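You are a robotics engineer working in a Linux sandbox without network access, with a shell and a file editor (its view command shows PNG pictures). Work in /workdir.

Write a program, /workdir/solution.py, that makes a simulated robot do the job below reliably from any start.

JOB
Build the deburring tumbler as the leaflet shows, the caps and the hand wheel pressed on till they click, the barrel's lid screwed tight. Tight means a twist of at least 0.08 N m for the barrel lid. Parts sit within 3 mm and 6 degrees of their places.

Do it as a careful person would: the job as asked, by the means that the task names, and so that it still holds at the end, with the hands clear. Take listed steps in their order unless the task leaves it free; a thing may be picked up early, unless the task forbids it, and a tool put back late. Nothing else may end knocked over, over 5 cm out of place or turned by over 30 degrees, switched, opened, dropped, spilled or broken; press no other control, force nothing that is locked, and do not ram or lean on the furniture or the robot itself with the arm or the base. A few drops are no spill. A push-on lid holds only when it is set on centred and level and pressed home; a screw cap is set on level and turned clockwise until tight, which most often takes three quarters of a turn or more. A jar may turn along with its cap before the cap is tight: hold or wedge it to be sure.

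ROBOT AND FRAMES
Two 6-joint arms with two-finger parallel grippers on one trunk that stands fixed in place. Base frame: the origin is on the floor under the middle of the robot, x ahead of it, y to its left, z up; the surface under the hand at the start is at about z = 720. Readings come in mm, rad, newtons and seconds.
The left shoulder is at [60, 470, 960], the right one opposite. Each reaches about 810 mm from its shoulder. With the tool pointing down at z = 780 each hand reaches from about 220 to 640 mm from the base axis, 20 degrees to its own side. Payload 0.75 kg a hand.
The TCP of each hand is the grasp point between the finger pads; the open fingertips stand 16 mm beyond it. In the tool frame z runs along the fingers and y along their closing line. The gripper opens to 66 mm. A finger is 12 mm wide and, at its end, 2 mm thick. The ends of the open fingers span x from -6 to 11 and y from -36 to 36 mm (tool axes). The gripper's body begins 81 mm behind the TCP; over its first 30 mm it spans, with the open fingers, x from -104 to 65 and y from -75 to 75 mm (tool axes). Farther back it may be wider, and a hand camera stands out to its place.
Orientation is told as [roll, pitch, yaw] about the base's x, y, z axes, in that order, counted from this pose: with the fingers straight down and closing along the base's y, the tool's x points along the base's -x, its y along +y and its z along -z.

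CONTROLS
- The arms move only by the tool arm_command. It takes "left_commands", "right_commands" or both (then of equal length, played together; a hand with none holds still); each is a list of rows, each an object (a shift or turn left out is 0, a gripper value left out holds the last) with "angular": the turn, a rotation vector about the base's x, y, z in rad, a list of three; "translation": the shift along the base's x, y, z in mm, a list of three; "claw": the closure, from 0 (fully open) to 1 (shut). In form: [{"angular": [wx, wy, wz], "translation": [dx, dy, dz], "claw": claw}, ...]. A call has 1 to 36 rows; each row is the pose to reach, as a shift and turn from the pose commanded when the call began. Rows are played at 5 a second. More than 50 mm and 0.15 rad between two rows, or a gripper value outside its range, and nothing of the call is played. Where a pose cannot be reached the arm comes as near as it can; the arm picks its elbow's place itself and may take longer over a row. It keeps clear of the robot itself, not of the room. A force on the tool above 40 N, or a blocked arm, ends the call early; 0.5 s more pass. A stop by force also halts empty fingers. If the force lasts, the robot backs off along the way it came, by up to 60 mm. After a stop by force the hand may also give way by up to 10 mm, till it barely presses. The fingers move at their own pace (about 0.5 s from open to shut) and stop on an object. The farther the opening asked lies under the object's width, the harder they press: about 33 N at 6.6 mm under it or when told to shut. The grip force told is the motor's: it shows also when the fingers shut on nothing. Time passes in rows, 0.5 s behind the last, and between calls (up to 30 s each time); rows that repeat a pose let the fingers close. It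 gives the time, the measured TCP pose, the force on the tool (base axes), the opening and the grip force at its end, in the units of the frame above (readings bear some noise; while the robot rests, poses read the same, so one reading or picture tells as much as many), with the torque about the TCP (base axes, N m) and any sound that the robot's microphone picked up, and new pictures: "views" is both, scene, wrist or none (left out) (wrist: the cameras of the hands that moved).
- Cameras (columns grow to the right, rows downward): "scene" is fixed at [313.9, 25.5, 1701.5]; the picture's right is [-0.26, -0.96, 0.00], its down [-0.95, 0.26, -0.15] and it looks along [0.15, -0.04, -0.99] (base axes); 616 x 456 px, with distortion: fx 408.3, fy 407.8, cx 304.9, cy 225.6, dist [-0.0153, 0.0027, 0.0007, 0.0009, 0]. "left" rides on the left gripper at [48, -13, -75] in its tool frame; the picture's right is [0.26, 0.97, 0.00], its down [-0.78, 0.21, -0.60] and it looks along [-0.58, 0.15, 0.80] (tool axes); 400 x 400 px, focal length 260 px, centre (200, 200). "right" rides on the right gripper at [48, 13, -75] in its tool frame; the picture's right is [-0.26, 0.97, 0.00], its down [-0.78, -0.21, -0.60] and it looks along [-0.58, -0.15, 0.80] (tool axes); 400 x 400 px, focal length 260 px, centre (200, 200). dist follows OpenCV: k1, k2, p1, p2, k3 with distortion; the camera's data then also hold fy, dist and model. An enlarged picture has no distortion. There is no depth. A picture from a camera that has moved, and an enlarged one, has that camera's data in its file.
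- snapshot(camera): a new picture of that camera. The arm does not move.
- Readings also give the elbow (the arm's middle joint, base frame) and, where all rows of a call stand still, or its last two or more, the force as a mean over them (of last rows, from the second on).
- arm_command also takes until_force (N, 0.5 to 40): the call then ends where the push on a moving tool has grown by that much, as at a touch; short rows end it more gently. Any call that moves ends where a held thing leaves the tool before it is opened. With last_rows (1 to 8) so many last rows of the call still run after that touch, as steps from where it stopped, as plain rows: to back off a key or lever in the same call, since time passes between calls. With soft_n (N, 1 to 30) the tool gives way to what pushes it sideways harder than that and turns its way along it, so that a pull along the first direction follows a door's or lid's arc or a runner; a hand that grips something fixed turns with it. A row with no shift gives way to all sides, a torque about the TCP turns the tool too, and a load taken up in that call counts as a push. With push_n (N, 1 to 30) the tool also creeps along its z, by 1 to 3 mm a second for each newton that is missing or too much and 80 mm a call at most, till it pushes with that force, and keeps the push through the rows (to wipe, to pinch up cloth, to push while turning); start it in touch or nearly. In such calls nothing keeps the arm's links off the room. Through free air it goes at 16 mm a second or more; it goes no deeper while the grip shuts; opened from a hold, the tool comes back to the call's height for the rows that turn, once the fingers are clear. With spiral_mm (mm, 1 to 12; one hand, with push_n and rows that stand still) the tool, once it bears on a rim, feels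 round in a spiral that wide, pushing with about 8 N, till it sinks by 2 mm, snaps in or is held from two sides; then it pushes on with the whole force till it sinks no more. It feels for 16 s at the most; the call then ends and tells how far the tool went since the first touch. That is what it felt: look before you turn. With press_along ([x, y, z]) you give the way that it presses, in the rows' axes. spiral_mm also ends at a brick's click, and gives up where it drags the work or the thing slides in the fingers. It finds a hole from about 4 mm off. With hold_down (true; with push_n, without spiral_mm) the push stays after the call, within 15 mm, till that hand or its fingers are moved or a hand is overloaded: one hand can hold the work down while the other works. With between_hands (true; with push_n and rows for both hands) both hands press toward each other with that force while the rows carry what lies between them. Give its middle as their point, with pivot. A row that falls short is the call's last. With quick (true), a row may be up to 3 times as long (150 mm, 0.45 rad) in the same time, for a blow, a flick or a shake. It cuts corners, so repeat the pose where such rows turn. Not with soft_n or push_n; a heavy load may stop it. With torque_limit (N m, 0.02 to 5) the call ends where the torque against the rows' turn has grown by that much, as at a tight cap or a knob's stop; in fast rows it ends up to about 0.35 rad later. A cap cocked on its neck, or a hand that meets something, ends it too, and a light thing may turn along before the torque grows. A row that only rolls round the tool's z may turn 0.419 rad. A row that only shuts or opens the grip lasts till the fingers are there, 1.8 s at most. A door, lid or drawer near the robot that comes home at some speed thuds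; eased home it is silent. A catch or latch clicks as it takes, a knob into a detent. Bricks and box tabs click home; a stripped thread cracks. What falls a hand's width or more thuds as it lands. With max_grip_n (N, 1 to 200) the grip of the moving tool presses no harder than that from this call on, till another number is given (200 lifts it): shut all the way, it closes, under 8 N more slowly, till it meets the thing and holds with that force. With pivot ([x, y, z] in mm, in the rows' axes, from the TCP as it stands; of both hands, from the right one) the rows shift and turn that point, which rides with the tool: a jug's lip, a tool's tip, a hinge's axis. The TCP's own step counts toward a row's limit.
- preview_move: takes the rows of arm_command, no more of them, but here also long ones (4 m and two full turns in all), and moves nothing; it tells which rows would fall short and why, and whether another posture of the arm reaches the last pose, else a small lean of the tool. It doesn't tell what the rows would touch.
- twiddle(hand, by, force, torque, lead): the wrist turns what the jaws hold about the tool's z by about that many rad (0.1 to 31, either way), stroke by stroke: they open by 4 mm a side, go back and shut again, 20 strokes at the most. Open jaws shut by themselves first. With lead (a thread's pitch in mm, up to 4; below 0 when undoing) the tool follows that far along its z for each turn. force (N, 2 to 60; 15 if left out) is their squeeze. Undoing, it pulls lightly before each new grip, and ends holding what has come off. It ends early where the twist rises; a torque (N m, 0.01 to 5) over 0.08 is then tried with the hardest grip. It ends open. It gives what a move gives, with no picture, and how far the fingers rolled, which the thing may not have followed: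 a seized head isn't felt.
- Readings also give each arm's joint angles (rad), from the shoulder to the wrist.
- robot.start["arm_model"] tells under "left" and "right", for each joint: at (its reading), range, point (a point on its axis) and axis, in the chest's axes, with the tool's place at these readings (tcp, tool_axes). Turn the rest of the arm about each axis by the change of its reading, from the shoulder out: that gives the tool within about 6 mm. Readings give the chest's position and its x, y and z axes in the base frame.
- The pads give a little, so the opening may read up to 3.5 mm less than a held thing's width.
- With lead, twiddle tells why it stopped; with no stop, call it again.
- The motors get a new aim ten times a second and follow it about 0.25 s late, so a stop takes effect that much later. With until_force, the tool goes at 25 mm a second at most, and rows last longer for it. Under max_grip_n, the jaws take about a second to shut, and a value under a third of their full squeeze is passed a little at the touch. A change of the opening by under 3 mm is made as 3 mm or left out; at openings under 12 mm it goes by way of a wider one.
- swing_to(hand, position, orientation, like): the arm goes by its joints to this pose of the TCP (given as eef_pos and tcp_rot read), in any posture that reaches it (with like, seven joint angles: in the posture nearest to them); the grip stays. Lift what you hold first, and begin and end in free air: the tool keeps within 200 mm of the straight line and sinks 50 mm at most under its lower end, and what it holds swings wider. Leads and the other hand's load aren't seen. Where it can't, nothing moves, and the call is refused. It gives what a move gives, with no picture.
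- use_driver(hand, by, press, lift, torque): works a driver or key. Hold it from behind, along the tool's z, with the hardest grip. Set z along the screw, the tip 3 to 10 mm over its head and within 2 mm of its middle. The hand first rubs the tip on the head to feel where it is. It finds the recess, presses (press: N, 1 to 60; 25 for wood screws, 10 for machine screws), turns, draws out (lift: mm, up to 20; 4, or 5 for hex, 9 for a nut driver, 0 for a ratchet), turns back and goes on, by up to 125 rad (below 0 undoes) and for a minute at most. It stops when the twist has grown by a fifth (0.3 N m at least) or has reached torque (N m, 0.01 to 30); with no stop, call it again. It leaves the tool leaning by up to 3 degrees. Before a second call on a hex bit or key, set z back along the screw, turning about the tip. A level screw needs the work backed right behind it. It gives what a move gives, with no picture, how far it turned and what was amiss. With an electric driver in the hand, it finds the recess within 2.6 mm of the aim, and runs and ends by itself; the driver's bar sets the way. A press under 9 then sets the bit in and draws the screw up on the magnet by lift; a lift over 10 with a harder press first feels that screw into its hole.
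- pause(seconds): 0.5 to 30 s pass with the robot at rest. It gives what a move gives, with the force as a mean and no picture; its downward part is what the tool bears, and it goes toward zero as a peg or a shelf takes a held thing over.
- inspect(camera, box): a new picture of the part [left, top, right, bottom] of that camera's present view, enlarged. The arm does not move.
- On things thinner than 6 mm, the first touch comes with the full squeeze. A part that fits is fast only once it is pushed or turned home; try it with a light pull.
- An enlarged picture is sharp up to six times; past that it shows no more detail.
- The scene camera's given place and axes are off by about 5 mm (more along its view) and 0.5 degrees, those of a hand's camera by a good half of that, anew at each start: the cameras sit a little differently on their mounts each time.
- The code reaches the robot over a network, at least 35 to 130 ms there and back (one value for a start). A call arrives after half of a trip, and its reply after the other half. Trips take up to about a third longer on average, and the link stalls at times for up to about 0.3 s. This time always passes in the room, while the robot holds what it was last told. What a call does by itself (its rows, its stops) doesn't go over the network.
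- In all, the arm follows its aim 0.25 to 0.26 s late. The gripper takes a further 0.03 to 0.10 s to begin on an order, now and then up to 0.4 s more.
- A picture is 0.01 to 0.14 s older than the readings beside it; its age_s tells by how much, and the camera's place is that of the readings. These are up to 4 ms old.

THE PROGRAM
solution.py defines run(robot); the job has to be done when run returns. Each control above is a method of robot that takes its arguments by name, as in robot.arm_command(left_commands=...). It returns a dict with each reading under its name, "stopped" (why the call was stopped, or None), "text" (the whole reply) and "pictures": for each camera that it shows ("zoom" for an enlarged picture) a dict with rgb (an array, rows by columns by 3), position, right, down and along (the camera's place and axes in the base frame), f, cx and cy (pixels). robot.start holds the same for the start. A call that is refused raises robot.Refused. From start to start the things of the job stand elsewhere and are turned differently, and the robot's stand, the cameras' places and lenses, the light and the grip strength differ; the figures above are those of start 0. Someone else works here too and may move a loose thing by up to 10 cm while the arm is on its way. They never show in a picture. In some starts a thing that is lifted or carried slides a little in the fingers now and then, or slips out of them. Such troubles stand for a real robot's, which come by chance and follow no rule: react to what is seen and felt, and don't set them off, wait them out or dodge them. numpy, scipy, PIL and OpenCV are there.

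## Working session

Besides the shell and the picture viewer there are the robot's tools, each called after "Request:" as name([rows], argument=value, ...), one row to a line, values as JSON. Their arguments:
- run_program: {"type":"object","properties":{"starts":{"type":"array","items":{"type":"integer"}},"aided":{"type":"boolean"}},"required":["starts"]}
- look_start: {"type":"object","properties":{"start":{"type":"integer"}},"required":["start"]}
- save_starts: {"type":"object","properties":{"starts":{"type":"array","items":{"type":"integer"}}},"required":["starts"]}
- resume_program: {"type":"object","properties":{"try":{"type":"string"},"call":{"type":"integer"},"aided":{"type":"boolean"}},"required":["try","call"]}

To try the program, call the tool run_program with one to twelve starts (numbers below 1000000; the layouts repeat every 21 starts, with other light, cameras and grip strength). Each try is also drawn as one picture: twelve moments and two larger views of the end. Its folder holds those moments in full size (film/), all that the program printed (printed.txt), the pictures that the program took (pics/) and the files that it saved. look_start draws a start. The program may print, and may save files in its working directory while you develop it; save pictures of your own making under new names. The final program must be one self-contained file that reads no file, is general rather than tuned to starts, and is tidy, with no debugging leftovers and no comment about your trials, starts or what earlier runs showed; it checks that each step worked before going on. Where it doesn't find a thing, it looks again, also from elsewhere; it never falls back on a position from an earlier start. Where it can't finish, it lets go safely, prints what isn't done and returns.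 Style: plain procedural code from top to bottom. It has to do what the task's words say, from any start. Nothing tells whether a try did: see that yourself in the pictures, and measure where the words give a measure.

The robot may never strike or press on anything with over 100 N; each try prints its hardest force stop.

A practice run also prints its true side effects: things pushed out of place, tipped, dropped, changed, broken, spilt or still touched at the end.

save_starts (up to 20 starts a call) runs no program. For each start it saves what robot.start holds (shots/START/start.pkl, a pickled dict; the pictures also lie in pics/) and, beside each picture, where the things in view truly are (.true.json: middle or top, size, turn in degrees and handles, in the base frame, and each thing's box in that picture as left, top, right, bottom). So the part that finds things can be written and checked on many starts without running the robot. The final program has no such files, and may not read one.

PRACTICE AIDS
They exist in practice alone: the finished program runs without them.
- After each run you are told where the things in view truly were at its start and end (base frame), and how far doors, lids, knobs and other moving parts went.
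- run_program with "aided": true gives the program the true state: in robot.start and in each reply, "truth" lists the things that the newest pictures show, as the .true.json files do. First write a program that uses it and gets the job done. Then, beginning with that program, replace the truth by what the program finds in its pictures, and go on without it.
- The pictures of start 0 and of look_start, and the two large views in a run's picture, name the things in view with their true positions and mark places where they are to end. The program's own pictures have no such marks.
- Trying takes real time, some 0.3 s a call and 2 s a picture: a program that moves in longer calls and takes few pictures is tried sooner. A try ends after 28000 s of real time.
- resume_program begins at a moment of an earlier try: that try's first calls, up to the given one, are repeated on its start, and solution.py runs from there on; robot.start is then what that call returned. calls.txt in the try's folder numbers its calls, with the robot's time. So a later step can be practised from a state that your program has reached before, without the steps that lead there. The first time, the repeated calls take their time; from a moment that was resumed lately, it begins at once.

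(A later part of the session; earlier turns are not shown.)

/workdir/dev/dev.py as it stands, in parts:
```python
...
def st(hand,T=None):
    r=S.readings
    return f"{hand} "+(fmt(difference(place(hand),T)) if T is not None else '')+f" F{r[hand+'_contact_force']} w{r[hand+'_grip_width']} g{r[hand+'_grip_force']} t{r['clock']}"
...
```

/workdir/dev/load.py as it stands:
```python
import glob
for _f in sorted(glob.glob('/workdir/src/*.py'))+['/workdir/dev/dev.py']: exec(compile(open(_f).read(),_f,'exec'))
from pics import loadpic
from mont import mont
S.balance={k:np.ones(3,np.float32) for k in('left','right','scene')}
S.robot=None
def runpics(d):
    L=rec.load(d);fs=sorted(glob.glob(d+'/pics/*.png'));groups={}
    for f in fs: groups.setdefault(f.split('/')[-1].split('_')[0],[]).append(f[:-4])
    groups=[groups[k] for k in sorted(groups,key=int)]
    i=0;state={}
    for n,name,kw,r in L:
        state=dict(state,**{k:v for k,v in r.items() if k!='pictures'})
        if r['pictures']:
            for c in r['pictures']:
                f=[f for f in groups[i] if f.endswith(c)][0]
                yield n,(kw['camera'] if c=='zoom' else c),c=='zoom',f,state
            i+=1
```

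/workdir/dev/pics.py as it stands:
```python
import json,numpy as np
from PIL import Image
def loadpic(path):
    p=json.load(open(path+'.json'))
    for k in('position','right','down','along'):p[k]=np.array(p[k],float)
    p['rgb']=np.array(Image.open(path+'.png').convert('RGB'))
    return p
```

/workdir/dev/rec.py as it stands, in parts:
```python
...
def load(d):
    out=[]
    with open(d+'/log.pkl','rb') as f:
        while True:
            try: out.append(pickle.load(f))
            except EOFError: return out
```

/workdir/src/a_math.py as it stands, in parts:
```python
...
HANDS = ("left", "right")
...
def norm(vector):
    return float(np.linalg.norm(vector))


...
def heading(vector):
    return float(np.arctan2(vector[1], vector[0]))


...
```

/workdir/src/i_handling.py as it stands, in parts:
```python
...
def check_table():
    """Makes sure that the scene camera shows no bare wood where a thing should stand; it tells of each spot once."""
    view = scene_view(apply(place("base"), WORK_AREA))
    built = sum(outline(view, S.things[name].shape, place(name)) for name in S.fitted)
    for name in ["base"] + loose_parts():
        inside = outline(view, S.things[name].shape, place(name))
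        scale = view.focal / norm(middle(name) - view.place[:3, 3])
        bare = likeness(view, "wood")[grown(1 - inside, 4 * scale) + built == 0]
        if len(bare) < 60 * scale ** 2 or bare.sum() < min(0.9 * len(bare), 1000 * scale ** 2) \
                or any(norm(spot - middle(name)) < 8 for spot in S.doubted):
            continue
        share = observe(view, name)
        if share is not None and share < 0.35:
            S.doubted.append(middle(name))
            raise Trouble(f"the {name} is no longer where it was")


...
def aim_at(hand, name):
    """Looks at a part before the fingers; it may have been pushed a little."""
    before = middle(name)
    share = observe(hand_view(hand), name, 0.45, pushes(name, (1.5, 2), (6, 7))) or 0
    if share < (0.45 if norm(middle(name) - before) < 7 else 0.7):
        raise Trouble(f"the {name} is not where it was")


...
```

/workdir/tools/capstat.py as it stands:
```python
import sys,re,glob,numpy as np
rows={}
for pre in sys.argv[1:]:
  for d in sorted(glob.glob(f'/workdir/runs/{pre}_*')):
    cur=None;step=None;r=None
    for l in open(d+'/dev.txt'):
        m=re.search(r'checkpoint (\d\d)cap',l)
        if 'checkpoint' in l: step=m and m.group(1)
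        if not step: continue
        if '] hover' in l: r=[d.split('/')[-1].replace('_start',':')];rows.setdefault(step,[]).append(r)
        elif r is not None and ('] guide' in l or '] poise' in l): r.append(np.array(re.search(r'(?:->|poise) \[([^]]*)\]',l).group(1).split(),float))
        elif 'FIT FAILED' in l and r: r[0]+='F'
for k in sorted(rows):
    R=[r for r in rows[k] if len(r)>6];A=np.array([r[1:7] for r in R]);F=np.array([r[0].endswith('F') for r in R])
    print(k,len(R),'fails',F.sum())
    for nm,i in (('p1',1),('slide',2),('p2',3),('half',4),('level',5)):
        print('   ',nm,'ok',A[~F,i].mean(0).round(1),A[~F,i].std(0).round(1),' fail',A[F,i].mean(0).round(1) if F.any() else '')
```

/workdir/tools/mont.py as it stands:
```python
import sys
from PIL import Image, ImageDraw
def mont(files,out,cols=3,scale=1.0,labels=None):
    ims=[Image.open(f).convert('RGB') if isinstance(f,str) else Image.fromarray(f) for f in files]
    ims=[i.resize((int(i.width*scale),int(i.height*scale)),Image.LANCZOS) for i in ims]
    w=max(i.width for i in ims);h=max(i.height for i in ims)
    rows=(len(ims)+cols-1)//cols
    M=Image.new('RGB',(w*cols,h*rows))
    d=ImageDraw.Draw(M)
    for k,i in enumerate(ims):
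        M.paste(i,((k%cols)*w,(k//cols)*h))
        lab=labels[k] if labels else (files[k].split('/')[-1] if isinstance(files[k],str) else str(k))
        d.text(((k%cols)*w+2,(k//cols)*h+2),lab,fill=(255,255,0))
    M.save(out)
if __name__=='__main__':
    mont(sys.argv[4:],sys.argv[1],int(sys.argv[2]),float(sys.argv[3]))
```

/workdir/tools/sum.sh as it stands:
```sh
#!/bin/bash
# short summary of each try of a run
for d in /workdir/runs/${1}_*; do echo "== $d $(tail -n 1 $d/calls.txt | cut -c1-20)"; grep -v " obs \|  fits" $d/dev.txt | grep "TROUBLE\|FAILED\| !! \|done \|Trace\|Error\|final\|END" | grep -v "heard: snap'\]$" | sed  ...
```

```bash
cd /workdir && grep -l "no grip takes" runs/0[3-5]*/printed.txt | while read f; do echo $f $(grep -c "no grip" $f) $(grep "no grip" $f | head -1) $(tail -1 $f); done; ls -d runs/0[3-5]*start* | wc -l; cat > /tmp/q.py <<'EOF'
exec(open('/workdir/dev/load.py').read())
# displacements by the other worker: from truth in logs
for d in sorted(glob.glob('/workdir/runs/0[3-5]*start*')):
    try: L=rec.load(d)
    except Exception: continue
    if len(L)<400: continue
    last=None;out=[]
    t0=[t for t in L[0][3].get('truth') or []]
    known=[(t['name'],np.array(t['centre'])) for t in t0]
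    txt=open(d+'/printed.txt').read()
    m=[l for l in txt.splitlines() if 'where it was' in l]
    print(d.split('/')[-1],m[:2]) if m else None
EOF
python3 /tmp/q.py | sed 's/Trouble: the //g; s/ is no longer where it was//g; s/ is not where it was/!/g' | tr '\n' ' ' | cut -c1-3000
```

```text
runs/035_start3/printed.txt 6 Trouble: no grip takes the idle to its place Not done: idle, cap, cap, cap, cap, wheel, barrel, lid
runs/036_start0/printed.txt 8 Trouble: no grip takes the block to its place Not done: block, block, drive, cap, cap, wheel, barrel, lid
runs/036_start1/printed.txt 5 Trouble: no grip takes the pan to its place Not done: pan, block, block, block, block, drive, idle, cap, cap, cap, cap, wheel, barrel, lid
runs/036_start3/printed.txt 6 Trouble: no grip takes the barrel to its place Not done: barrel, lid
runs/036_start6/printed.txt 8 Trouble: no grip takes the drive to its place Not done: drive, barrel, lid
runs/037_start31/printed.txt 6 Trouble: no grip takes the cap 4 to its place Not done: cap, wheel, barrel, lid
runs/037_start33/printed.txt 6 Trouble: no grip takes the cap to its place Not done: cap
runs/037_start34/printed.txt 8 Trouble: no grip takes the cap 1 to its place Not done: cap, wheel, barrel, lid
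runs/045_start44/printed.txt 3 Trouble: no grip takes the lid to its place Not done: lid
runs/055_start218/printed.txt 5 Trouble: no grip takes the barrel to its place Not done: barrel, lid
83
036_start0 ['drive!'] 036_start4 ['block 4', 'base'] 036_start9 ['block 2', 'base'] 037_start26 ['barrel!'] 037_start31 ['cap 4!'] 037_start32 ['cap 1!'] 037_start34 ['cap 2!', 'cap 1!'] 044_start42 ['base'] 044_start44 ['barrel'] 047_start46 ['cap 1!', 'barrel!'] 050_start47 ['idle!'] 050_start58 ['pan!'] 050_start79 ['pan!'] 051_start201 ['pan!'] 051_start202 ['cap 3!'] 054_start205 ['The drive was not put back: the drive!'] 054_start206 ['The pan was not put back: the pan!'] 055_start206 ['lid!'] 055_start212 ['lid'] 055_start216 ['barrel'] 055_start218 ['barrel!'] 
```

```bash
cd /workdir && W=150 tools/sum.sh 055 | cut -c1-170 | head -60; python3 tools/capstat.py runs/055* 2>&1 | tail -8 | cut -c1-200
```

```text
== /workdir/runs/055_start205 736 983.7 s arm_comm
[506] done wheel [ 99.  -21.2  47. ] yaw 135.0 tilt 90 
[550] done barrel [-8.5  0.  77. ] yaw -45.0 tilt 90 
[722] final height 85.43124556989082 True
[726] done lid [-51.6  -0.7  77. ] yaw 135.0 tilt 90 
[736] END 77.408258386
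== /workdir/runs/055_start206 871 1210.6 s arm_com
[391] FIT FAILED cap 1
[452] FIT FAILED cap 2
[623] done wheel [100.4 -21.2  47. ] yaw 135.0 tilt 90 
[669] done barrel [-6.4  0.7 77. ] yaw -45.0 tilt 90 
[671] TROUBLE the lid is not where it was
[856] final height 85.66237972182132 True
[861] done lid [-50.2  -0.7  77. ] yaw 135.0 tilt 90 
[871] END 95.929859252
== /workdir/runs/055_start212 835 1127.9 s arm_com
[571] done wheel [ 99.  -21.2  47. ] yaw 135.0 tilt 90 
[616] done barrel [-6.4  0.7 77. ] yaw -45.0 tilt 90 
[640] TROUBLE the lid is no longer where it was
[818] final height 85.51252694838557 True
[825] done lid [-50.9   0.   77. ] yaw 135.0 tilt 90 
[835] END 88.90125096
== /workdir/runs/055_start216 763 1012.3 s arm_com
[97] TROUBLE the barrel is no longer where it was
[554] done wheel [ 99.  -21.2  47. ] yaw 135.0 tilt 90 
[581] done barrel [-5.7  0.  77. ] yaw 134.0 tilt 90 
[748] final height 85.59071844498216 True
[753] done lid [-49.5   0.   77. ] yaw 135.0 tilt 90 
[763] END 82.731854172
== /workdir/runs/055_start217 741 1050.0 s arm_com
[540] done wheel [100.4 -21.2  47. ] yaw 135.0 tilt 90 
[563] done barrel [-7.8  0.7 78. ] yaw -46.0 tilt 90 
[726] final height 85.12428156525685 True
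[731] done lid [-50.2   0.7  77. ] yaw 135.0 tilt 90 
[741] END 77.410372736
== /workdir/runs/055_start218 565 742.1 s arm_comm
[526] done wheel [ 99.  -21.2  47. ] yaw 135.0 tilt 90 
[529] TROUBLE the barrel is not where it was
[539] TROUBLE no grip takes the barrel to its place
[545] TROUBLE no grip takes the barrel to its place
[551] TROUBLE no grip takes the barrel to its place
[557] TROUBLE no grip takes the barrel to its place
[563] TROUBLE no grip takes the barrel to its place
[565] END 62.592428383
== /workdir/runs/055_start219 800 1133.9 s arm_com
[186] FIT FAILED block 1
[566] done wheel [ 99.7 -21.9  47. ] yaw 135.0 tilt 90 
[611] done barrel [-5.7  0.  77. ] yaw -45.0 tilt 90 
[784] final height 85.45763269645755 True
[790] done lid [-49.5   0.   77. ] yaw 135.0 tilt 90 
[800] END 82.308179501
== /workdir/runs/055_start220 835 1128.3 s arm_com
[264] TROUBLE the block 2 has slid in the fingers
[571] done wheel [ 99.7 -20.5  47. ] yaw 135.0 tilt 90 
[607]    !! stopped in row 4 (right hand): the held thing left the tool; the commanded pose is now the measured one ['stopped in row 4 (right hand): t
[607] TROUBLE the right arm did not get there: stopped in row 4 (right hand): the held thing left the tool; the commanded pose is now the measured one
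[654] done barrel [-5.7  0.  77. ] yaw -45.0 tilt 90 
[818] final height 85.19597211088916 True
[825] done lid [-51.6  -0.7  77. ] yaw 135.0 tilt 90 
[835] END 83.358359943
```

Request:
run_program(starts=[221,222,223,224,225,226,227,228,229,231,232,233], aided=true)

```text
start 221: the program ran to its end; ended at 1045 s after 801 calls; force stops 0; side effects: none; picture: runs/056_start221/film.png
truly, at the start (base frame, mm): chip pan middle [418.0, 5.0, 730.0], turned -124.0 degrees; bearing block middle [480.0, 73.0, 743.0], turned -101.0 degrees; bearing block middle [549.0, 118.0, 743.0], turned -135.0 degrees; bearing block middle [588.0, 93.0, 743.0], turned -111.0 degrees; bearing block middle [524.0, 25.0, 743.0], turned -136.0 degrees; drive roller middle [568.0, -199.0, 740.0], turned 144.0 degrees; idle roller middle [615.0, -220.0, 740.0], turned 144.0 degrees; tumbler barrel middle [642.0, -56.0, 769.0], turned 16.0 degrees; bearing cap middle [336.0, -76.0, 726.0], turned -165.0 degrees; bearing cap middle [269.0, -134.0, 726.0], turned -156.0 degrees; bearing cap middle [406.0, -213.0, 726.0], turned -160.0 degrees; bearing cap middle [312.0, -179.0, 726.0], turned -124.0 degrees; hand wheel middle [353.0, -254.0, 729.0], turned 36.0 degrees; barrel lid middle [439.0, -292.0, 727.0], turned 73.0 degrees; tumbler base middle [491.0, -110.0, 730.0], turned -135.0 degrees; roller rest middle [594.0, -205.0, 731.0], turned -126.0 degrees
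truly, at the end (base frame, mm): chip pan middle [491.0, -110.0, 740.0], turned -135.0 degrees; bearing block middle [557.0, -74.0, 753.0], turned -135.0 degrees; bearing block middle [527.0, -44.0, 753.0], turned -135.0 degrees; bearing block middle [456.0, -176.0, 753.0], turned -135.0 degrees; bearing block middle [425.0, -146.0, 753.0], turned -135.0 degrees; drive roller middle [468.0, -103.0, 767.0], turned 135.0 degrees; idle roller middle [506.0, -125.0, 767.0], turned -45.0 degrees; tumbler barrel middle [495.0, -106.0, 797.0], turned 135.0 degrees; bearing cap middle [456.0, -176.0, 773.0], turned -135.0 degrees; bearing cap middle [425.0, -146.0, 773.0], turned 45.0 degrees; bearing cap middle [557.0, -74.0, 773.0], turned -135.0 degrees; bearing cap middle [527.0, -44.0, 773.0], turned -135.0 degrees; hand wheel middle [405.0, -166.0, 767.0], turned 135.0 degrees; barrel lid middle [527.0, -74.0, 797.0], turned 135.0 degrees; roller rest middle [594.0, -205.0, 731.0], turned -126.0 degrees; leaflet middle [710.0, -328.0, 853.0], turned -135.0 degrees
The tumbler is built.

start 222: the program ran to its end; ended at 1136 s after 796 calls; force stops 0; side effects: none; picture: runs/056_start222/film.png
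truly, at the start (base frame, mm): chip pan middle [456.0, 26.0, 730.0], turned -136.0 degrees; bearing block middle [639.0, 121.0, 743.0], turned -109.0 degrees; bearing block middle [520.0, 108.0, 743.0], turned -116.0 degrees; bearing block middle [569.0, -11.0, 743.0], turned -120.0 degrees; bearing block middle [602.0, -37.0, 743.0], turned -127.0 degrees; drive roller middle [554.0, -189.0, 740.0], turned 132.0 degrees; idle roller middle [596.0, -219.0, 740.0], turned 132.0 degrees; tumbler barrel middle [692.0, -47.0, 769.0], turned 76.0 degrees; bearing cap middle [275.0, -171.0, 726.0], turned -164.0 degrees; bearing cap middle [321.0, -104.0, 726.0], turned -148.0 degrees; bearing cap middle [278.0, -244.0, 726.0], turned -167.0 degrees; bearing cap middle [335.0, -158.0, 726.0], turned -140.0 degrees; hand wheel middle [386.0, -227.0, 729.0], turned 66.0 degrees; barrel lid middle [458.0, -339.0, 727.0], turned 57.0 degrees; tumbler base middle [491.0, -110.0, 730.0], turned -135.0 degrees; roller rest middle [579.0, -200.0, 731.0], turned -138.0 degrees
truly, at the end (base frame, mm): chip pan middle [490.0, -110.0, 740.0], turned -135.0 degrees; bearing block middle [527.0, -44.0, 753.0], turned -135.0 degrees; bearing block middle [557.0, -74.0, 753.0], turned -135.0 degrees; bearing block middle [456.0, -176.0, 753.0], turned -135.0 degrees; bearing block middle [425.0, -146.0, 753.0], turned -135.0 degrees; drive roller middle [468.0, -102.0, 767.0], turned 135.0 degrees; idle roller middle [506.0, -125.0, 767.0], turned -45.0 degrees; tumbler barrel middle [495.0, -106.0, 797.0], turned -45.0 degrees; bearing cap middle [456.0, -176.0, 773.0], turned -135.0 degrees; bearing cap middle [425.0, -146.0, 773.0], turned -135.0 degrees; bearing cap middle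 [557.0, -74.0, 773.0], turned 45.0 degrees; bearing cap middle [527.0, -44.0, 773.0], turned -135.0 degrees; hand wheel middle [405.0, -165.0, 767.0], turned 135.0 degrees; barrel lid middle [526.0, -74.0, 797.0], turned 135.0 degrees; leaflet middle [691.0, -334.0, 853.0], turned -137.0 degrees; roller rest middle [580.0, -201.0, 731.0], turned -138.0 degrees
The tumbler is built.

start 223: the program ran to its end; ended at 1222 s after 857 calls; force stops 0; side effects: none; picture: runs/056_start223/film.png
truly, at the start (base frame, mm): chip pan middle [397.0, -32.0, 730.0], turned -144.0 degrees; bearing block middle [571.0, 183.0, 743.0], turned -96.0 degrees; bearing block middle [507.0, 125.0, 743.0], turned -148.0 degrees; bearing block middle [605.0, 127.0, 743.0], turned -120.0 degrees; bearing block middle [567.0, 97.0, 743.0], turned -105.0 degrees; drive roller middle [625.0, -139.0, 740.0], turned 152.0 degrees; idle roller middle [674.0, -152.0, 740.0], turned 152.0 degrees; tumbler barrel middle [667.0, 21.0, 769.0], turned 27.0 degrees; bearing cap middle [238.0, -227.0, 726.0], turned -125.0 degrees; bearing cap middle [307.0, -66.0, 726.0], turned -136.0 degrees; bearing cap middle [272.0, -124.0, 726.0], turned -153.0 degrees; bearing cap middle [342.0, -110.0, 726.0], turned -162.0 degrees; hand wheel middle [352.0, -267.0, 729.0], turned 38.0 degrees; barrel lid middle [473.0, -331.0, 727.0], turned 66.0 degrees; tumbler base middle [491.0, -110.0, 730.0], turned -135.0 degrees; leaflet middle [710.0, -328.0, 853.0], turned -135.0 degrees
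truly, at the end (base frame, mm): chip pan middle [490.0, -110.0, 740.0], turned -135.0 degrees; bearing block middle [527.0, -44.0, 753.0], turned -135.0 degrees; bearing block middle [557.0, -74.0, 753.0], turned -135.0 degrees; bearing block middle [456.0, -176.0, 753.0], turned -135.0 degrees; bearing block middle [425.0, -146.0, 753.0], turned -135.0 degrees; drive roller middle [468.0, -103.0, 767.0], turned 135.0 degrees; idle roller middle [506.0, -125.0, 767.0], turned -45.0 degrees; tumbler barrel middle [496.0, -106.0, 797.0], turned 135.0 degrees; bearing cap middle [557.0, -74.0, 773.0], turned 45.0 degrees; bearing cap middle [425.0, -146.0, 773.0], turned -135.0 degrees; bearing cap middle [456.0, -176.0, 773.0], turned 45.0 degrees; bearing cap middle [527.0, -44.0, 773.0], turned -135.0 degrees; hand wheel middle [405.0, -166.0, 767.0], turned 135.0 degrees; barrel lid middle [527.0, -74.0, 797.0], turned 135.0 degrees; leaflet middle [710.0, -328.0, 853.0], turned -135.0 degrees; tumbler base middle [491.0, -110.0, 730.0], turned -135.0 degrees
Trouble: the block 2 does not go into its place
The tumbler is built.

start 224: the program ran to its end; ended at 1078 s after 768 calls; force stops 0; side effects: none; picture: runs/056_start224/film.png
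truly, at the start (base frame, mm): chip pan middle [439.0, 1.0, 730.0], turned -129.0 degrees; bearing block middle [672.0, 88.0, 743.0], turned -160.0 degrees; bearing block middle [484.0, 90.0, 743.0], turned -134.0 degrees; bearing block middle [573.0, 155.0, 743.0], turned -111.0 degrees; bearing block middle [559.0, 90.0, 743.0], turned -162.0 degrees; drive roller middle [538.0, -209.0, 740.0], turned 141.0 degrees; idle roller middle [584.0, -232.0, 740.0], turned 141.0 degrees; tumbler barrel middle [622.0, -43.0, 769.0], turned 39.0 degrees; bearing cap middle [236.0, -149.0, 726.0], turned -137.0 degrees; bearing cap middle [321.0, -87.0, 726.0], turned -105.0 degrees; bearing cap middle [320.0, -194.0, 726.0], turned -144.0 degrees; bearing cap middle [372.0, -167.0, 726.0], turned -158.0 degrees; hand wheel middle [377.0, -254.0, 729.0], turned 35.0 degrees; barrel lid middle [439.0, -348.0, 727.0], turned 54.0 degrees; roller rest middle [564.0, -216.0, 731.0], turned -129.0 degrees; tumbler base middle [491.0, -110.0, 730.0], turned -135.0 degrees
truly, at the end (base frame, mm): chip pan middle [492.0, -109.0, 740.0], turned -135.0 degrees; bearing block middle [558.0, -74.0, 753.0], turned -135.0 degrees; bearing block middle [527.0, -44.0, 753.0], turned -135.0 degrees; bearing block middle [456.0, -176.0, 753.0], turned -135.0 degrees; bearing block middle [425.0, -146.0, 753.0], turned -135.0 degrees; drive roller middle [468.0, -102.0, 767.0], turned 135.0 degrees; idle roller middle [506.0, -125.0, 767.0], turned -45.0 degrees; tumbler barrel middle [495.0, -106.0, 797.0], turned -45.0 degrees; bearing cap middle [425.0, -146.0, 773.0], turned 45.0 degrees; bearing cap middle [456.0, -176.0, 773.0], turned -135.0 degrees; bearing cap middle [527.0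, -44.0, 773.0], turned -135.0 degrees; bearing cap middle [558.0, -74.0, 773.0], turned -135.0 degrees; hand wheel middle [405.0, -166.0, 767.0], turned 135.0 degrees; barrel lid middle [526.0, -74.0, 797.0], turned 135.0 degrees; roller rest middle [564.0, -216.0, 731.0], turned -129.0 degrees; leaflet middle [696.0, -328.0, 853.0], turned -133.0 degrees
The tumbler is built.

start 225: the program ran to its end; ended at 1488 s after 1128 calls; force stops 0; side effects: none; picture: runs/056_start225/film.png
truly, at the start (base frame, mm): chip pan middle [448.0, 50.0, 730.0], turned -133.0 degrees; bearing block middle [658.0, 114.0, 743.0], turned -159.0 degrees; bearing block middle [516.0, 139.0, 743.0], turned -152.0 degrees; bearing block middle [555.0, 107.0, 743.0], turned -126.0 degrees; bearing block middle [619.0, 1.0, 743.0], turned -169.0 degrees; drive roller middle [620.0, -142.0, 740.0], turned 150.0 degrees; idle roller middle [668.0, -158.0, 740.0], turned 150.0 degrees; tumbler barrel middle [677.0, 37.0, 769.0], turned 36.0 degrees; bearing cap middle [263.0, -153.0, 726.0], turned -122.0 degrees; bearing cap middle [297.0, -108.0, 726.0], turned -104.0 degrees; bearing cap middle [284.0, -255.0, 726.0], turned -166.0 degrees; bearing cap middle [388.0, -74.0, 726.0], turned -145.0 degrees; hand wheel middle [383.0, -236.0, 729.0], turned 75.0 degrees; barrel lid middle [539.0, -292.0, 727.0], turned 20.0 degrees; tumbler base middle [491.0, -110.0, 730.0], turned -135.0 degrees; leaflet middle [710.0, -328.0, 853.0], turned -135.0 degrees
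truly, at the end (base frame, mm): chip pan middle [491.0, -110.0, 740.0], turned -135.0 degrees; bearing block middle [425.0, -146.0, 753.0], turned -135.0 degrees; bearing block middle [528.0, -43.0, 753.0], turned -135.0 degrees; bearing block middle [455.0, -175.0, 753.0], turned -135.0 degrees; drive roller middle [470.0, -101.0, 767.0], turned 135.0 degrees; idle roller middle [506.0, -124.0, 767.0], turned -45.0 degrees; tumbler barrel middle [759.0, -11.0, 769.0], turned 38.0 degrees; bearing cap middle [425.0, -146.0, 773.0], turned 45.0 degrees; bearing cap middle [455.0, -175.0, 773.0], turned -135.0 degrees; bearing cap middle [557.0, -74.0, 773.0], turned 45.0 degrees; bearing cap middle [528.0, -43.0, 773.0], turned -135.0 degrees; hand wheel middle [407.0, -165.0, 767.0], turned 135.0 degrees; barrel lid middle [539.0, -292.0, 727.0], turned 20.0 degrees; leaflet middle [710.0, -328.0, 853.0], turned -135.0 degrees; tumbler base middle [492.0, -110.0, 730.0], turned -135.0 degrees
Trouble: the barrel is no longer where it was
Trouble: the idle is not seen at its place
Trouble: the cap 1 does not go into its place
Trouble: the cap 4 does not go into its place
Trouble: the cap 4 does not go into its place
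Trouble: the cap 4 does not go into its place
Trouble: the cap 4 does not go into its place
Trouble: no grip takes the barrel to its place
Trouble: no grip takes the barrel to its place
Trouble: no grip takes the barrel to its place
Trouble: no grip takes the barrel to its place
Trouble: no grip takes the barrel to its place
Trouble: no grip takes the barrel to its place
Not done: barrel, lid

start 226: the program ran to its end; ended at 1064 s after 816 calls; force stops 0; side effects: none; picture: runs/056_start226/film.png
truly, at the start (base frame, mm): chip pan middle [357.0, -49.0, 730.0], turned -131.0 degrees; bearing block middle [478.0, 65.0, 743.0], turned -102.0 degrees; bearing block middle [530.0, 81.0, 743.0], turned -106.0 degrees; bearing block middle [499.0, 129.0, 743.0], turned -141.0 degrees; bearing block middle [520.0, 33.0, 743.0], turned -128.0 degrees; drive roller middle [534.0, -203.0, 740.0], turned 131.0 degrees; idle roller middle [575.0, -234.0, 740.0], turned 131.0 degrees; tumbler barrel middle [604.0, -3.0, 769.0], turned 53.0 degrees; bearing cap middle [259.0, -235.0, 726.0], turned -139.0 degrees; bearing cap middle [280.0, -142.0, 726.0], turned -147.0 degrees; bearing cap middle [324.0, -195.0, 726.0], turned -128.0 degrees; bearing cap middle [379.0, -173.0, 726.0], turned -160.0 degrees; hand wheel middle [376.0, -258.0, 729.0], turned 25.0 degrees; barrel lid middle [452.0, -305.0, 727.0], turned 30.0 degrees; tumbler base middle [491.0, -110.0, 730.0], turned -135.0 degrees; leaflet middle [691.0, -339.0, 853.0], turned -135.0 degrees
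truly, at the end (base frame, mm): chip pan middle [491.0, -109.0, 740.0], turned -135.0 degrees; bearing block middle [527.0, -44.0, 753.0], turned -135.0 degrees; bearing block middle [455.0, -176.0, 753.0], turned -135.0 degrees; bearing block middle [557.0, -74.0, 753.0], turned -135.0 degrees; bearing block middle [425.0, -146.0, 753.0], turned -135.0 degrees; drive roller middle [468.0, -102.0, 767.0], turned 135.0 degrees; idle roller middle [506.0, -125.0, 767.0], turned -45.0 degrees; tumbler barrel middle [494.0, -106.0, 797.0], turned -45.0 degrees; bearing cap middle [455.0, -176.0, 773.0], turned -135.0 degrees; bearing cap middle [425.0, -146.0, 773.0], turned -135.0 degrees; bearing cap middle [527.0, -44.0, 773.0], turned -135.0 degrees; bearing cap middle [557.0, -74.0, 773.0], turned -135.0 degrees; hand wheel middle [405.0, -165.0, 767.0], turned 135.0 degrees; barrel lid middle [526.0, -75.0, 797.0], turned 135.0 degrees; roller rest middle [559.0, -215.0, 731.0], turned -139.0 degrees; leaflet middle [691.0, -339.0, 853.0], turned -135.0 degrees
Trouble: the left arm did not get there: stopped in row 4 (left hand): the held thing left the tool; the commanded pose is now the measured one
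Trouble: the right arm did not get there: stopped in row 4 (right hand): the held thing left the tool; the commanded pose is now the measured one
The tumbler is built.

start 227: the program ran to its end; ended at 1135 s after 834 calls; force stops 0; side effects: none; picture: runs/056_start227/film.png
truly, at the start (base frame, mm): chip pan middle [438.0, 22.0, 730.0], turned -114.0 degrees; bearing block middle [586.0, 151.0, 743.0], turned -158.0 degrees; bearing block middle [486.0, 101.0, 743.0], turned -138.0 degrees; bearing block middle [526.0, 114.0, 743.0], turned -104.0 degrees; bearing block middle [583.0, 73.0, 743.0], turned -141.0 degrees; drive roller middle [597.0, -151.0, 740.0], turned 128.0 degrees; idle roller middle [637.0, -183.0, 740.0], turned 128.0 degrees; tumbler barrel middle [636.0, 11.0, 769.0], turned 45.0 degrees; bearing cap middle [228.0, -154.0, 726.0], turned -116.0 degrees; bearing cap middle [318.0, -100.0, 726.0], turned -130.0 degrees; bearing cap middle [326.0, -245.0, 726.0], turned -143.0 degrees; bearing cap middle [303.0, -154.0, 726.0], turned 180.0 degrees; hand wheel middle [498.0, -258.0, 729.0], turned 27.0 degrees; barrel lid middle [466.0, -349.0, 727.0], turned 23.0 degrees; tumbler base middle [491.0, -110.0, 730.0], turned -135.0 degrees; roller rest middle [621.0, -163.0, 731.0], turned -142.0 degrees
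truly, at the end (base frame, mm): chip pan middle [490.0, -110.0, 740.0], turned -135.0 degrees; bearing block middle [456.0, -175.0, 753.0], turned -135.0 degrees; bearing block middle [558.0, -74.0, 753.0], turned -135.0 degrees; bearing block middle [527.0, -44.0, 753.0], turned -135.0 degrees; bearing block middle [425.0, -146.0, 753.0], turned -135.0 degrees; drive roller middle [468.0, -102.0, 767.0], turned 135.0 degrees; idle roller middle [507.0, -124.0, 767.0], turned -45.0 degrees; tumbler barrel middle [494.0, -106.0, 797.0], turned 135.0 degrees; bearing cap middle [425.0, -146.0, 773.0], turned 45.0 degrees; bearing cap middle [456.0, -175.0, 773.0], turned -135.0 degrees; bearing cap middle [558.0, -74.0, 773.0], turned -135.0 degrees; bearing cap middle [527.0, -44.0, 773.0], turned -135.0 degrees; hand wheel middle [405.0, -165.0, 767.0], turned 135.0 degrees; barrel lid middle [526.0, -74.0, 797.0], turned 135.0 degrees; leaflet middle [715.0, -311.0, 853.0], turned -134.0 degrees; tumbler base middle [491.0, -110.0, 730.0], turned -135.0 degrees
Trouble: the pan has slid in the fingers
The tumbler is built.

start 228: the program ran to its end; ended at 1039 s after 738 calls; force stops 0; side effects: none; picture: runs/056_start228/film.png
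truly, at the start (base frame, mm): chip pan middle [407.0, -1.0, 730.0], turned -132.0 degrees; bearing block middle [530.0, 148.0, 743.0], turned -132.0 degrees; bearing block middle [589.0, -32.0, 743.0], turned -138.0 degrees; bearing block middle [539.0, 89.0, 743.0], turned -132.0 degrees; bearing block middle [583.0, 59.0, 743.0], turned -100.0 degrees; drive roller middle [537.0, -222.0, 740.0], turned 121.0 degrees; idle roller middle [573.0, -259.0, 740.0], turned 121.0 degrees; tumbler barrel middle [646.0, 35.0, 769.0], turned 49.0 degrees; bearing cap middle [256.0, -142.0, 726.0], turned -159.0 degrees; bearing cap middle [324.0, -65.0, 726.0], turned -102.0 degrees; bearing cap middle [303.0, -174.0, 726.0], turned -138.0 degrees; bearing cap middle [318.0, -126.0, 726.0], turned -133.0 degrees; hand wheel middle [413.0, -221.0, 729.0], turned 29.0 degrees; barrel lid middle [356.0, -248.0, 727.0], turned 50.0 degrees; tumbler base middle [491.0, -110.0, 730.0], turned -135.0 degrees; roller rest middle [559.0, -237.0, 731.0], turned -149.0 degrees
truly, at the end (base frame, mm): chip pan middle [490.0, -110.0, 740.0], turned -135.0 degrees; bearing block middle [558.0, -74.0, 753.0], turned -135.0 degrees; bearing block middle [425.0, -146.0, 753.0], turned -135.0 degrees; bearing block middle [456.0, -175.0, 753.0], turned -135.0 degrees; bearing block middle [527.0, -44.0, 753.0], turned -135.0 degrees; drive roller middle [468.0, -102.0, 767.0], turned 135.0 degrees; idle roller middle [507.0, -125.0, 767.0], turned 135.0 degrees; tumbler barrel middle [496.0, -105.0, 797.0], turned 135.0 degrees; bearing cap middle [456.0, -175.0, 773.0], turned 45.0 degrees; bearing cap middle [425.0, -146.0, 773.0], turned -135.0 degrees; bearing cap middle [558.0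, -74.0, 773.0], turned -135.0 degrees; bearing cap middle [527.0, -44.0, 773.0], turned -135.0 degrees; hand wheel middle [405.0, -165.0, 767.0], turned 135.0 degrees; barrel lid middle [527.0, -74.0, 797.0], turned 135.0 degrees; roller rest middle [559.0, -237.0, 731.0], turned -149.0 degrees; leaflet middle [710.0, -328.0, 853.0], turned -135.0 degrees
The tumbler is built.

start 229: the program ran to its end; ended at 959 s after 724 calls; force stops 0; side effects: none; picture: runs/056_start229/film.png
truly, at the start (base frame, mm): chip pan middle [387.0, -37.0, 730.0], turned -126.0 degrees; bearing block middle [570.0, 142.0, 743.0], turned -109.0 degrees; bearing block middle [621.0, 43.0, 743.0], turned -113.0 degrees; bearing block middle [526.0, 19.0, 743.0], turned -115.0 degrees; bearing block middle [464.0, 44.0, 743.0], turned -141.0 degrees; drive roller middle [537.0, -221.0, 740.0], turned 136.0 degrees; idle roller middle [581.0, -248.0, 740.0], turned 136.0 degrees; tumbler barrel middle [650.0, -119.0, 769.0], turned 59.0 degrees; bearing cap middle [264.0, -249.0, 726.0], turned -147.0 degrees; bearing cap middle [313.0, -125.0, 726.0], turned -119.0 degrees; bearing cap middle [303.0, -205.0, 726.0], turned -146.0 degrees; bearing cap middle [345.0, -174.0, 726.0], turned -145.0 degrees; hand wheel middle [396.0, -208.0, 729.0], turned 43.0 degrees; barrel lid middle [381.0, -295.0, 727.0], turned 42.0 degrees; tumbler base middle [491.0, -110.0, 730.0], turned -135.0 degrees; roller rest middle [563.0, -230.0, 731.0], turned -134.0 degrees
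truly, at the end (base frame, mm): chip pan middle [491.0, -108.0, 740.0], turned -135.0 degrees; bearing block middle [527.0, -43.0, 753.0], turned -135.0 degrees; bearing block middle [426.0, -145.0, 753.0], turned -135.0 degrees; bearing block middle [456.0, -175.0, 753.0], turned -135.0 degrees; bearing block middle [558.0, -74.0, 753.0], turned -135.0 degrees; drive roller middle [469.0, -102.0, 767.0], turned 135.0 degrees; idle roller middle [506.0, -125.0, 767.0], turned -45.0 degrees; tumbler barrel middle [496.0, -105.0, 797.0], turned -45.0 degrees; bearing cap middle [527.0, -43.0, 773.0], turned 45.0 degrees; bearing cap middle [426.0, -145.0, 773.0], turned -135.0 degrees; bearing cap middle [456.0, -175.0, 773.0], turned -135.0 degrees; bearing cap middle [558.0, -74.0, 773.0], turned -135.0 degrees; hand wheel middle [406.0, -165.0, 767.0], turned -45.0 degrees; barrel lid middle [528.0, -74.0, 797.0], turned 135.0 degrees; roller rest middle [563.0, -230.0, 731.0], turned -134.0 degrees; tumbler base middle [491.0, -110.0, 730.0], turned -135.0 degrees
The tumbler is built.

start 231: the program ran to its end; ended at 1075 s after 757 calls; force stops 0; side effects: none; picture: runs/056_start231/film.png
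truly, at the start (base frame, mm): chip pan middle [379.0, -64.0, 730.0], turned -126.0 degrees; bearing block middle [683.0, 98.0, 743.0], turned -109.0 degrees; bearing block middle [523.0, 125.0, 743.0], turned -179.0 degrees; bearing block middle [619.0, 89.0, 743.0], turned -125.0 degrees; bearing block middle [457.0, 10.0, 743.0], turned -121.0 degrees; drive roller middle [603.0, -161.0, 740.0], turned 140.0 degrees; idle roller middle [648.0, -185.0, 740.0], turned 140.0 degrees; tumbler barrel middle [656.0, -2.0, 769.0], turned 37.0 degrees; bearing cap middle [267.0, -239.0, 726.0], turned -147.0 degrees; bearing cap middle [300.0, -119.0, 726.0], turned -108.0 degrees; bearing cap middle [317.0, -218.0, 726.0], turned -96.0 degrees; bearing cap middle [376.0, -181.0, 726.0], turned -143.0 degrees; hand wheel middle [364.0, -267.0, 729.0], turned 16.0 degrees; barrel lid middle [534.0, -291.0, 727.0], turned 32.0 degrees; leaflet middle [710.0, -328.0, 853.0], turned -135.0 degrees; tumbler base middle [491.0, -110.0, 730.0], turned -135.0 degrees
truly, at the end (base frame, mm): chip pan middle [491.0, -110.0, 740.0], turned -135.0 degrees; bearing block middle [527.0, -44.0, 753.0], turned -135.0 degrees; bearing block middle [558.0, -74.0, 753.0], turned -135.0 degrees; bearing block middle [426.0, -145.0, 753.0], turned -135.0 degrees; bearing block middle [456.0, -175.0, 753.0], turned -135.0 degrees; drive roller middle [468.0, -102.0, 767.0], turned 135.0 degrees; idle roller middle [507.0, -124.0, 767.0], turned -45.0 degrees; tumbler barrel middle [494.0, -106.0, 797.0], turned 135.0 degrees; bearing cap middle [456.0, -175.0, 773.0], turned 45.0 degrees; bearing cap middle [426.0, -145.0, 773.0], turned -135.0 degrees; bearing cap middle [527.0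, -44.0, 773.0], turned 45.0 degrees; bearing cap middle [558.0, -74.0, 773.0], turned -135.0 degrees; hand wheel middle [405.0, -165.0, 767.0], turned -45.0 degrees; barrel lid middle [526.0, -75.0, 797.0], turned 135.0 degrees; leaflet middle [710.0, -328.0, 853.0], turned -135.0 degrees; tumbler base middle [491.0, -110.0, 730.0], turned -135.0 degrees
The tumbler is built.

start 232: the program ran to its end; ended at 1064 s after 755 calls; force stops 0; side effects: none; picture: runs/056_start232/film.png
truly, at the start (base frame, mm): chip pan middle [417.0, -24.0, 730.0], turned -139.0 degrees; bearing block middle [493.0, 60.0, 743.0], turned -160.0 degrees; bearing block middle [559.0, 113.0, 743.0], turned -155.0 degrees; bearing block middle [637.0, 132.0, 743.0], turned -101.0 degrees; bearing block middle [538.0, 42.0, 743.0], turned -110.0 degrees; drive roller middle [602.0, -129.0, 740.0], turned 135.0 degrees; idle roller middle [645.0, -157.0, 740.0], turned 135.0 degrees; tumbler barrel middle [628.0, 3.0, 769.0], turned 65.0 degrees; bearing cap middle [288.0, -267.0, 726.0], turned -162.0 degrees; bearing cap middle [324.0, -89.0, 726.0], turned -145.0 degrees; bearing cap middle [239.0, -138.0, 726.0], turned -129.0 degrees; bearing cap middle [331.0, -206.0, 726.0], turned -167.0 degrees; hand wheel middle [390.0, -230.0, 729.0], turned 65.0 degrees; barrel lid middle [475.0, -296.0, 727.0], turned 62.0 degrees; leaflet middle [669.0, -332.0, 853.0], turned -137.0 degrees; tumbler base middle [491.0, -110.0, 730.0], turned -135.0 degrees
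truly, at the end (base frame, mm): chip pan middle [490.0, -110.0, 740.0], turned -135.0 degrees; bearing block middle [557.0, -74.0, 753.0], turned -135.0 degrees; bearing block middle [527.0, -44.0, 753.0], turned -135.0 degrees; bearing block middle [425.0, -146.0, 753.0], turned -135.0 degrees; bearing block middle [455.0, -176.0, 753.0], turned -135.0 degrees; drive roller middle [468.0, -103.0, 767.0], turned 135.0 degrees; idle roller middle [506.0, -125.0, 767.0], turned -45.0 degrees; tumbler barrel middle [495.0, -105.0, 797.0], turned 135.0 degrees; bearing cap middle [557.0, -74.0, 773.0], turned 45.0 degrees; bearing cap middle [455.0, -176.0, 773.0], turned -135.0 degrees; bearing cap middle [425.0, -146.0, 773.0], turned 45.0 degrees; bearing cap middle [527.0, -44.0, 773.0], turned -135.0 degrees; hand wheel middle [404.0, -166.0, 767.0], turned 135.0 degrees; barrel lid middle [527.0, -74.0, 797.0], turned 135.0 degrees; leaflet middle [669.0, -332.0, 853.0], turned -137.0 degrees; tumbler base middle [491.0, -110.0, 730.0], turned -135.0 degrees
The tumbler is built.

start 233: the program ran to its end; ended at 1071 s after 777 calls; force stops 0; side effects: none; picture: runs/056_start233/film.png
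truly, at the start (base frame, mm): chip pan middle [447.0, 34.0, 730.0], turned -132.0 degrees; bearing block middle [553.0, 174.0, 743.0], turned -95.0 degrees; bearing block middle [511.0, 107.0, 743.0], turned -152.0 degrees; bearing block middle [602.0, 86.0, 743.0], turned -123.0 degrees; bearing block middle [557.0, 53.0, 743.0], turned -154.0 degrees; drive roller middle [624.0, -113.0, 740.0], turned 134.0 degrees; idle roller middle [667.0, -142.0, 740.0], turned 134.0 degrees; tumbler barrel middle [611.0, -21.0, 769.0], turned 23.0 degrees; bearing cap middle [249.0, -185.0, 726.0], turned -130.0 degrees; bearing cap middle [268.0, -125.0, 726.0], turned -130.0 degrees; bearing cap middle [352.0, -59.0, 726.0], turned -165.0 degrees; bearing cap middle [305.0, -105.0, 726.0], turned -134.0 degrees; hand wheel middle [350.0, -253.0, 729.0], turned 40.0 degrees; barrel lid middle [439.0, -277.0, 727.0], turned 7.0 degrees; tumbler base middle [491.0, -110.0, 730.0], turned -135.0 degrees; leaflet middle [710.0, -328.0, 853.0], turned -135.0 degrees
truly, at the end (base frame, mm): chip pan middle [490.0, -110.0, 740.0], turned -135.0 degrees; bearing block middle [557.0, -74.0, 753.0], turned -135.0 degrees; bearing block middle [527.0, -43.0, 753.0], turned -135.0 degrees; bearing block middle [426.0, -145.0, 753.0], turned -135.0 degrees; bearing block middle [456.0, -176.0, 753.0], turned -135.0 degrees; drive roller middle [469.0, -102.0, 767.0], turned 135.0 degrees; idle roller middle [507.0, -124.0, 767.0], turned -45.0 degrees; tumbler barrel middle [494.0, -106.0, 797.0], turned 135.0 degrees; bearing cap middle [557.0, -74.0, 773.0], turned -135.0 degrees; bearing cap middle [426.0, -145.0, 773.0], turned 45.0 degrees; bearing cap middle [527.0,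 -43.0, 773.0], turned -135.0 degrees; bearing cap middle [456.0, -176.0, 773.0], turned -135.0 degrees; hand wheel middle [406.0, -165.0, 767.0], turned 135.0 degrees; barrel lid middle [526.0, -74.0, 797.0], turned 135.0 degrees; leaflet middle [710.0, -328.0, 853.0], turned -135.0 degrees; tumbler base middle [491.0, -110.0, 730.0], turned -135.0 degrees
The tumbler is built.
```

```bash
cd /workdir && cat > tools/moved.py <<'EOF'
exec(open('/workdir/dev/load.py').read())
SH=[np.array([60,470]),np.array([60,-470])];N=0
for d in sorted(glob.glob('/workdir/runs/0[3-9]*start*')):
    try: L=rec.load(d)
    except Exception: continue
    if len(L)<300 or not L[0][3].get('truth'): continue
    N+=1;st={};prev=None
    for n,name,kw,q in L:
        for k in('left_eef_pos','right_eef_pos','left_grip_width','right_grip_width'):
            if k in q: st[k]=q[k]
        tr=q.get('truth')
        if not tr: continue
        if prev is None: prev={};touch={}
        for nm in('tumbler barrel','barrel lid','hand wheel','chip pan','drive roller','idle roller','tumbler base','roller rest'):
            t=[x for x in tr if x['name']==nm]
            if not t: continue
            c=np.array(t[0]['centre'])
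            if nm in prev and norm(c-prev[nm][0])>15 and abs(c[2]-prev[nm][0][2])<1 and not touch.get(nm) and c[2]<770:
                print(d.split('/')[-1],prev[nm][1],n,nm,prev[nm][0][:2],'->',c[:2],round(norm(c-prev[nm][0])),'dir',round(np.degrees(heading(c-prev[nm][0]))),'dyaw',round(t[0]['yaw']-prev[nm][2]),'reach',[round(norm(c[:2]-s)) for s in SH],'hands',[round(norm(st[h+'_eef_pos']-prev[nm][0])) for h in HANDS])
            prev[nm]=(c,n,t[0]['yaw']);touch[nm]=any(st[h+'_grip_width']<60 and norm(st[h+'_eef_pos']-c)<70 for h in HANDS)
print(N)
EOF
python3 tools/moved.py | cut -c1-170
```

```text
034_start6 37 38 chip pan [417. -20.] -> [443.  48.] 73 dir 69 dyaw 0 reach [570, 644] hands [108, 480]
035_start6 472 473 chip pan [ 491. -108.] -> [510. -26.] 84 dir 77 dyaw -12 reach [670, 632] hands [607, 92]
035_start6 472 473 tumbler base [ 491. -110.] -> [510. -27.] 85 dir 77 dyaw -12 reach [670, 631] hands [613, 101]
036_start4 706 707 tumbler barrel [-111.  800.] -> [-185.  818.] 76 dir 166 dyaw 180 reach [426, 1311] hands [1093, 1313]
037_start26 610 611 tumbler barrel [658.  15.] -> [688. -36.] 59 dir -60 dyaw 0 reach [806, 763] hands [58, 577]
044_start44 398 399 tumbler barrel [611. -21.] -> [660.  31.] 71 dir 47 dyaw 0 reach [743, 782] hands [568, 106]
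050_start58 40 41 chip pan [357. -49.] -> [410. -25.] 58 dir 24 dyaw 0 reach [606, 566] hands [73, 447]
050_start79 43 44 chip pan [357. -49.] -> [406. -24.] 55 dir 27 dyaw 1 reach [603, 564] hands [75, 446]
051_start201 63 64 chip pan [456.  26.] -> [414.   1.] 49 dir -149 dyaw -1 reach [588, 589] hands [481, 54]
051_start201 65 66 chip pan [405.  -4.] -> [376. -21.] 34 dir -150 dyaw 0 reach [584, 549] hands [496, 69]
054_start213 40 41 chip pan [430.  -8.] -> [416. -35.] 30 dir -117 dyaw 0 reach [618, 562] hands [126, 492]
055_start206 669 670 barrel lid [ 466. -349.] -> [ 424. -321.] 50 dir 146 dyaw -6 reach [871, 393] hands [823, 52]
055_start206 671 672 barrel lid [ 422. -320.] -> [ 396. -303.] 31 dir 147 dyaw -2 reach [843, 375] hands [789, 69]
055_start212 637 638 barrel lid [393.  -8.] -> [378. -69.] 63 dir -104 dyaw 5 reach [626, 512] hands [55, 491]
055_start212 639 640 barrel lid [378. -70.] -> [ 370. -105.] 36 dir -103 dyaw 2 reach [653, 479] hands [98, 435]
055_start216 94 95 tumbler barrel [649. -44.] -> [ 687. -124.] 89 dir -65 dyaw 3 reach [864, 716] hands [602, 89]
055_start218 518 519 tumbler barrel [614.  -3.] -> [711. -26.] 100 dir -13 dyaw 0 reach [818, 788] hands [554, 273]
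056_start225 226 227 tumbler barrel [677.  37.] -> [759. -11.] 95 dir -30 dyaw 2 reach [849, 836] hands [87, 613]
74
```

```bash
cd /workdir && W=130 tools/sum.sh 056 | grep -v "done wheel\|done barrel\|done lid\|END" | cut -c1-140 | head -70
```

```text
== /workdir/runs/056_start221 801 1044.9 s arm_com
[784] final height 85.35059293839024 True
== /workdir/runs/056_start222 796 1136.2 s arm_com
[126] FIT FAILED block 2
[780] final height 85.22527840836057 True
== /workdir/runs/056_start223 857 1222.1 s arm_com
[135] FIT FAILED block 2
[148] FIT FAILED block 2
[160] FIT FAILED block 2
[162] TROUBLE the block 2 does not go into its place
[843] final height 85.47280382420512 True
== /workdir/runs/056_start224 768 1077.5 s arm_com
[753] final height 85.31012123648729 True
== /workdir/runs/056_start225 1128 1488.3 s arm_co
[84] done pan [ 3.5 -0.7 25. ] yaw -135.0 tilt 6 
[229] TROUBLE the barrel is no longer where it was
[315] FIT FAILED drive
[351] FIT FAILED idle
[370] TROUBLE the idle is not seen at its place
[510] FIT FAILED cap 1
[532] FIT FAILED cap 1
[551] FIT FAILED cap 1
[553] TROUBLE the cap 1 does not go into its place
[607] FIT FAILED cap 4
[629] FIT FAILED cap 4
[647] FIT FAILED cap 4
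[649] TROUBLE the cap 4 does not go into its place
[702] FIT FAILED cap 4
== /workdir/runs/056_start226 816 1063.8 s arm_com
[519]    !! stopped in row 4 (left hand): the held thing left the tool; the commanded pose is now the measured one ['stopped in ro
[519] TROUBLE the left arm did not get there: stopped in row 4 (left hand): the held thing left the tool; the commanded pose is no
[582]    !! stopped in row 4 (right hand): the held thing left the tool; the commanded pose is now the measured one ['stopped in r
[582] TROUBLE the right arm did not get there: stopped in row 4 (right hand): the held thing left the tool; the commanded pose is 
[799] final height 85.19438832446959 True
== /workdir/runs/056_start227 834 1134.8 s arm_com
[97] TROUBLE the pan has slid in the fingers
[819] final height 85.8089292227554 True
== /workdir/runs/056_start228 738 1039.0 s arm_com
[721] final height 85.1412679878065 True
== /workdir/runs/056_start229 724 958.8 s arm_comm
[708] final height 85.56248313053995 True
== /workdir/runs/056_start231 757 1075.3 s arm_com
[742] final height 85.55868157633215 True
== /workdir/runs/056_start232 755 1064.1 s arm_com
[183] FIT FAILED block 1
[741] final height 85.77373260815769 True
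== /workdir/runs/056_start233 777 1071.4 s arm_com
[760] final height 85.45452933700068 True
```

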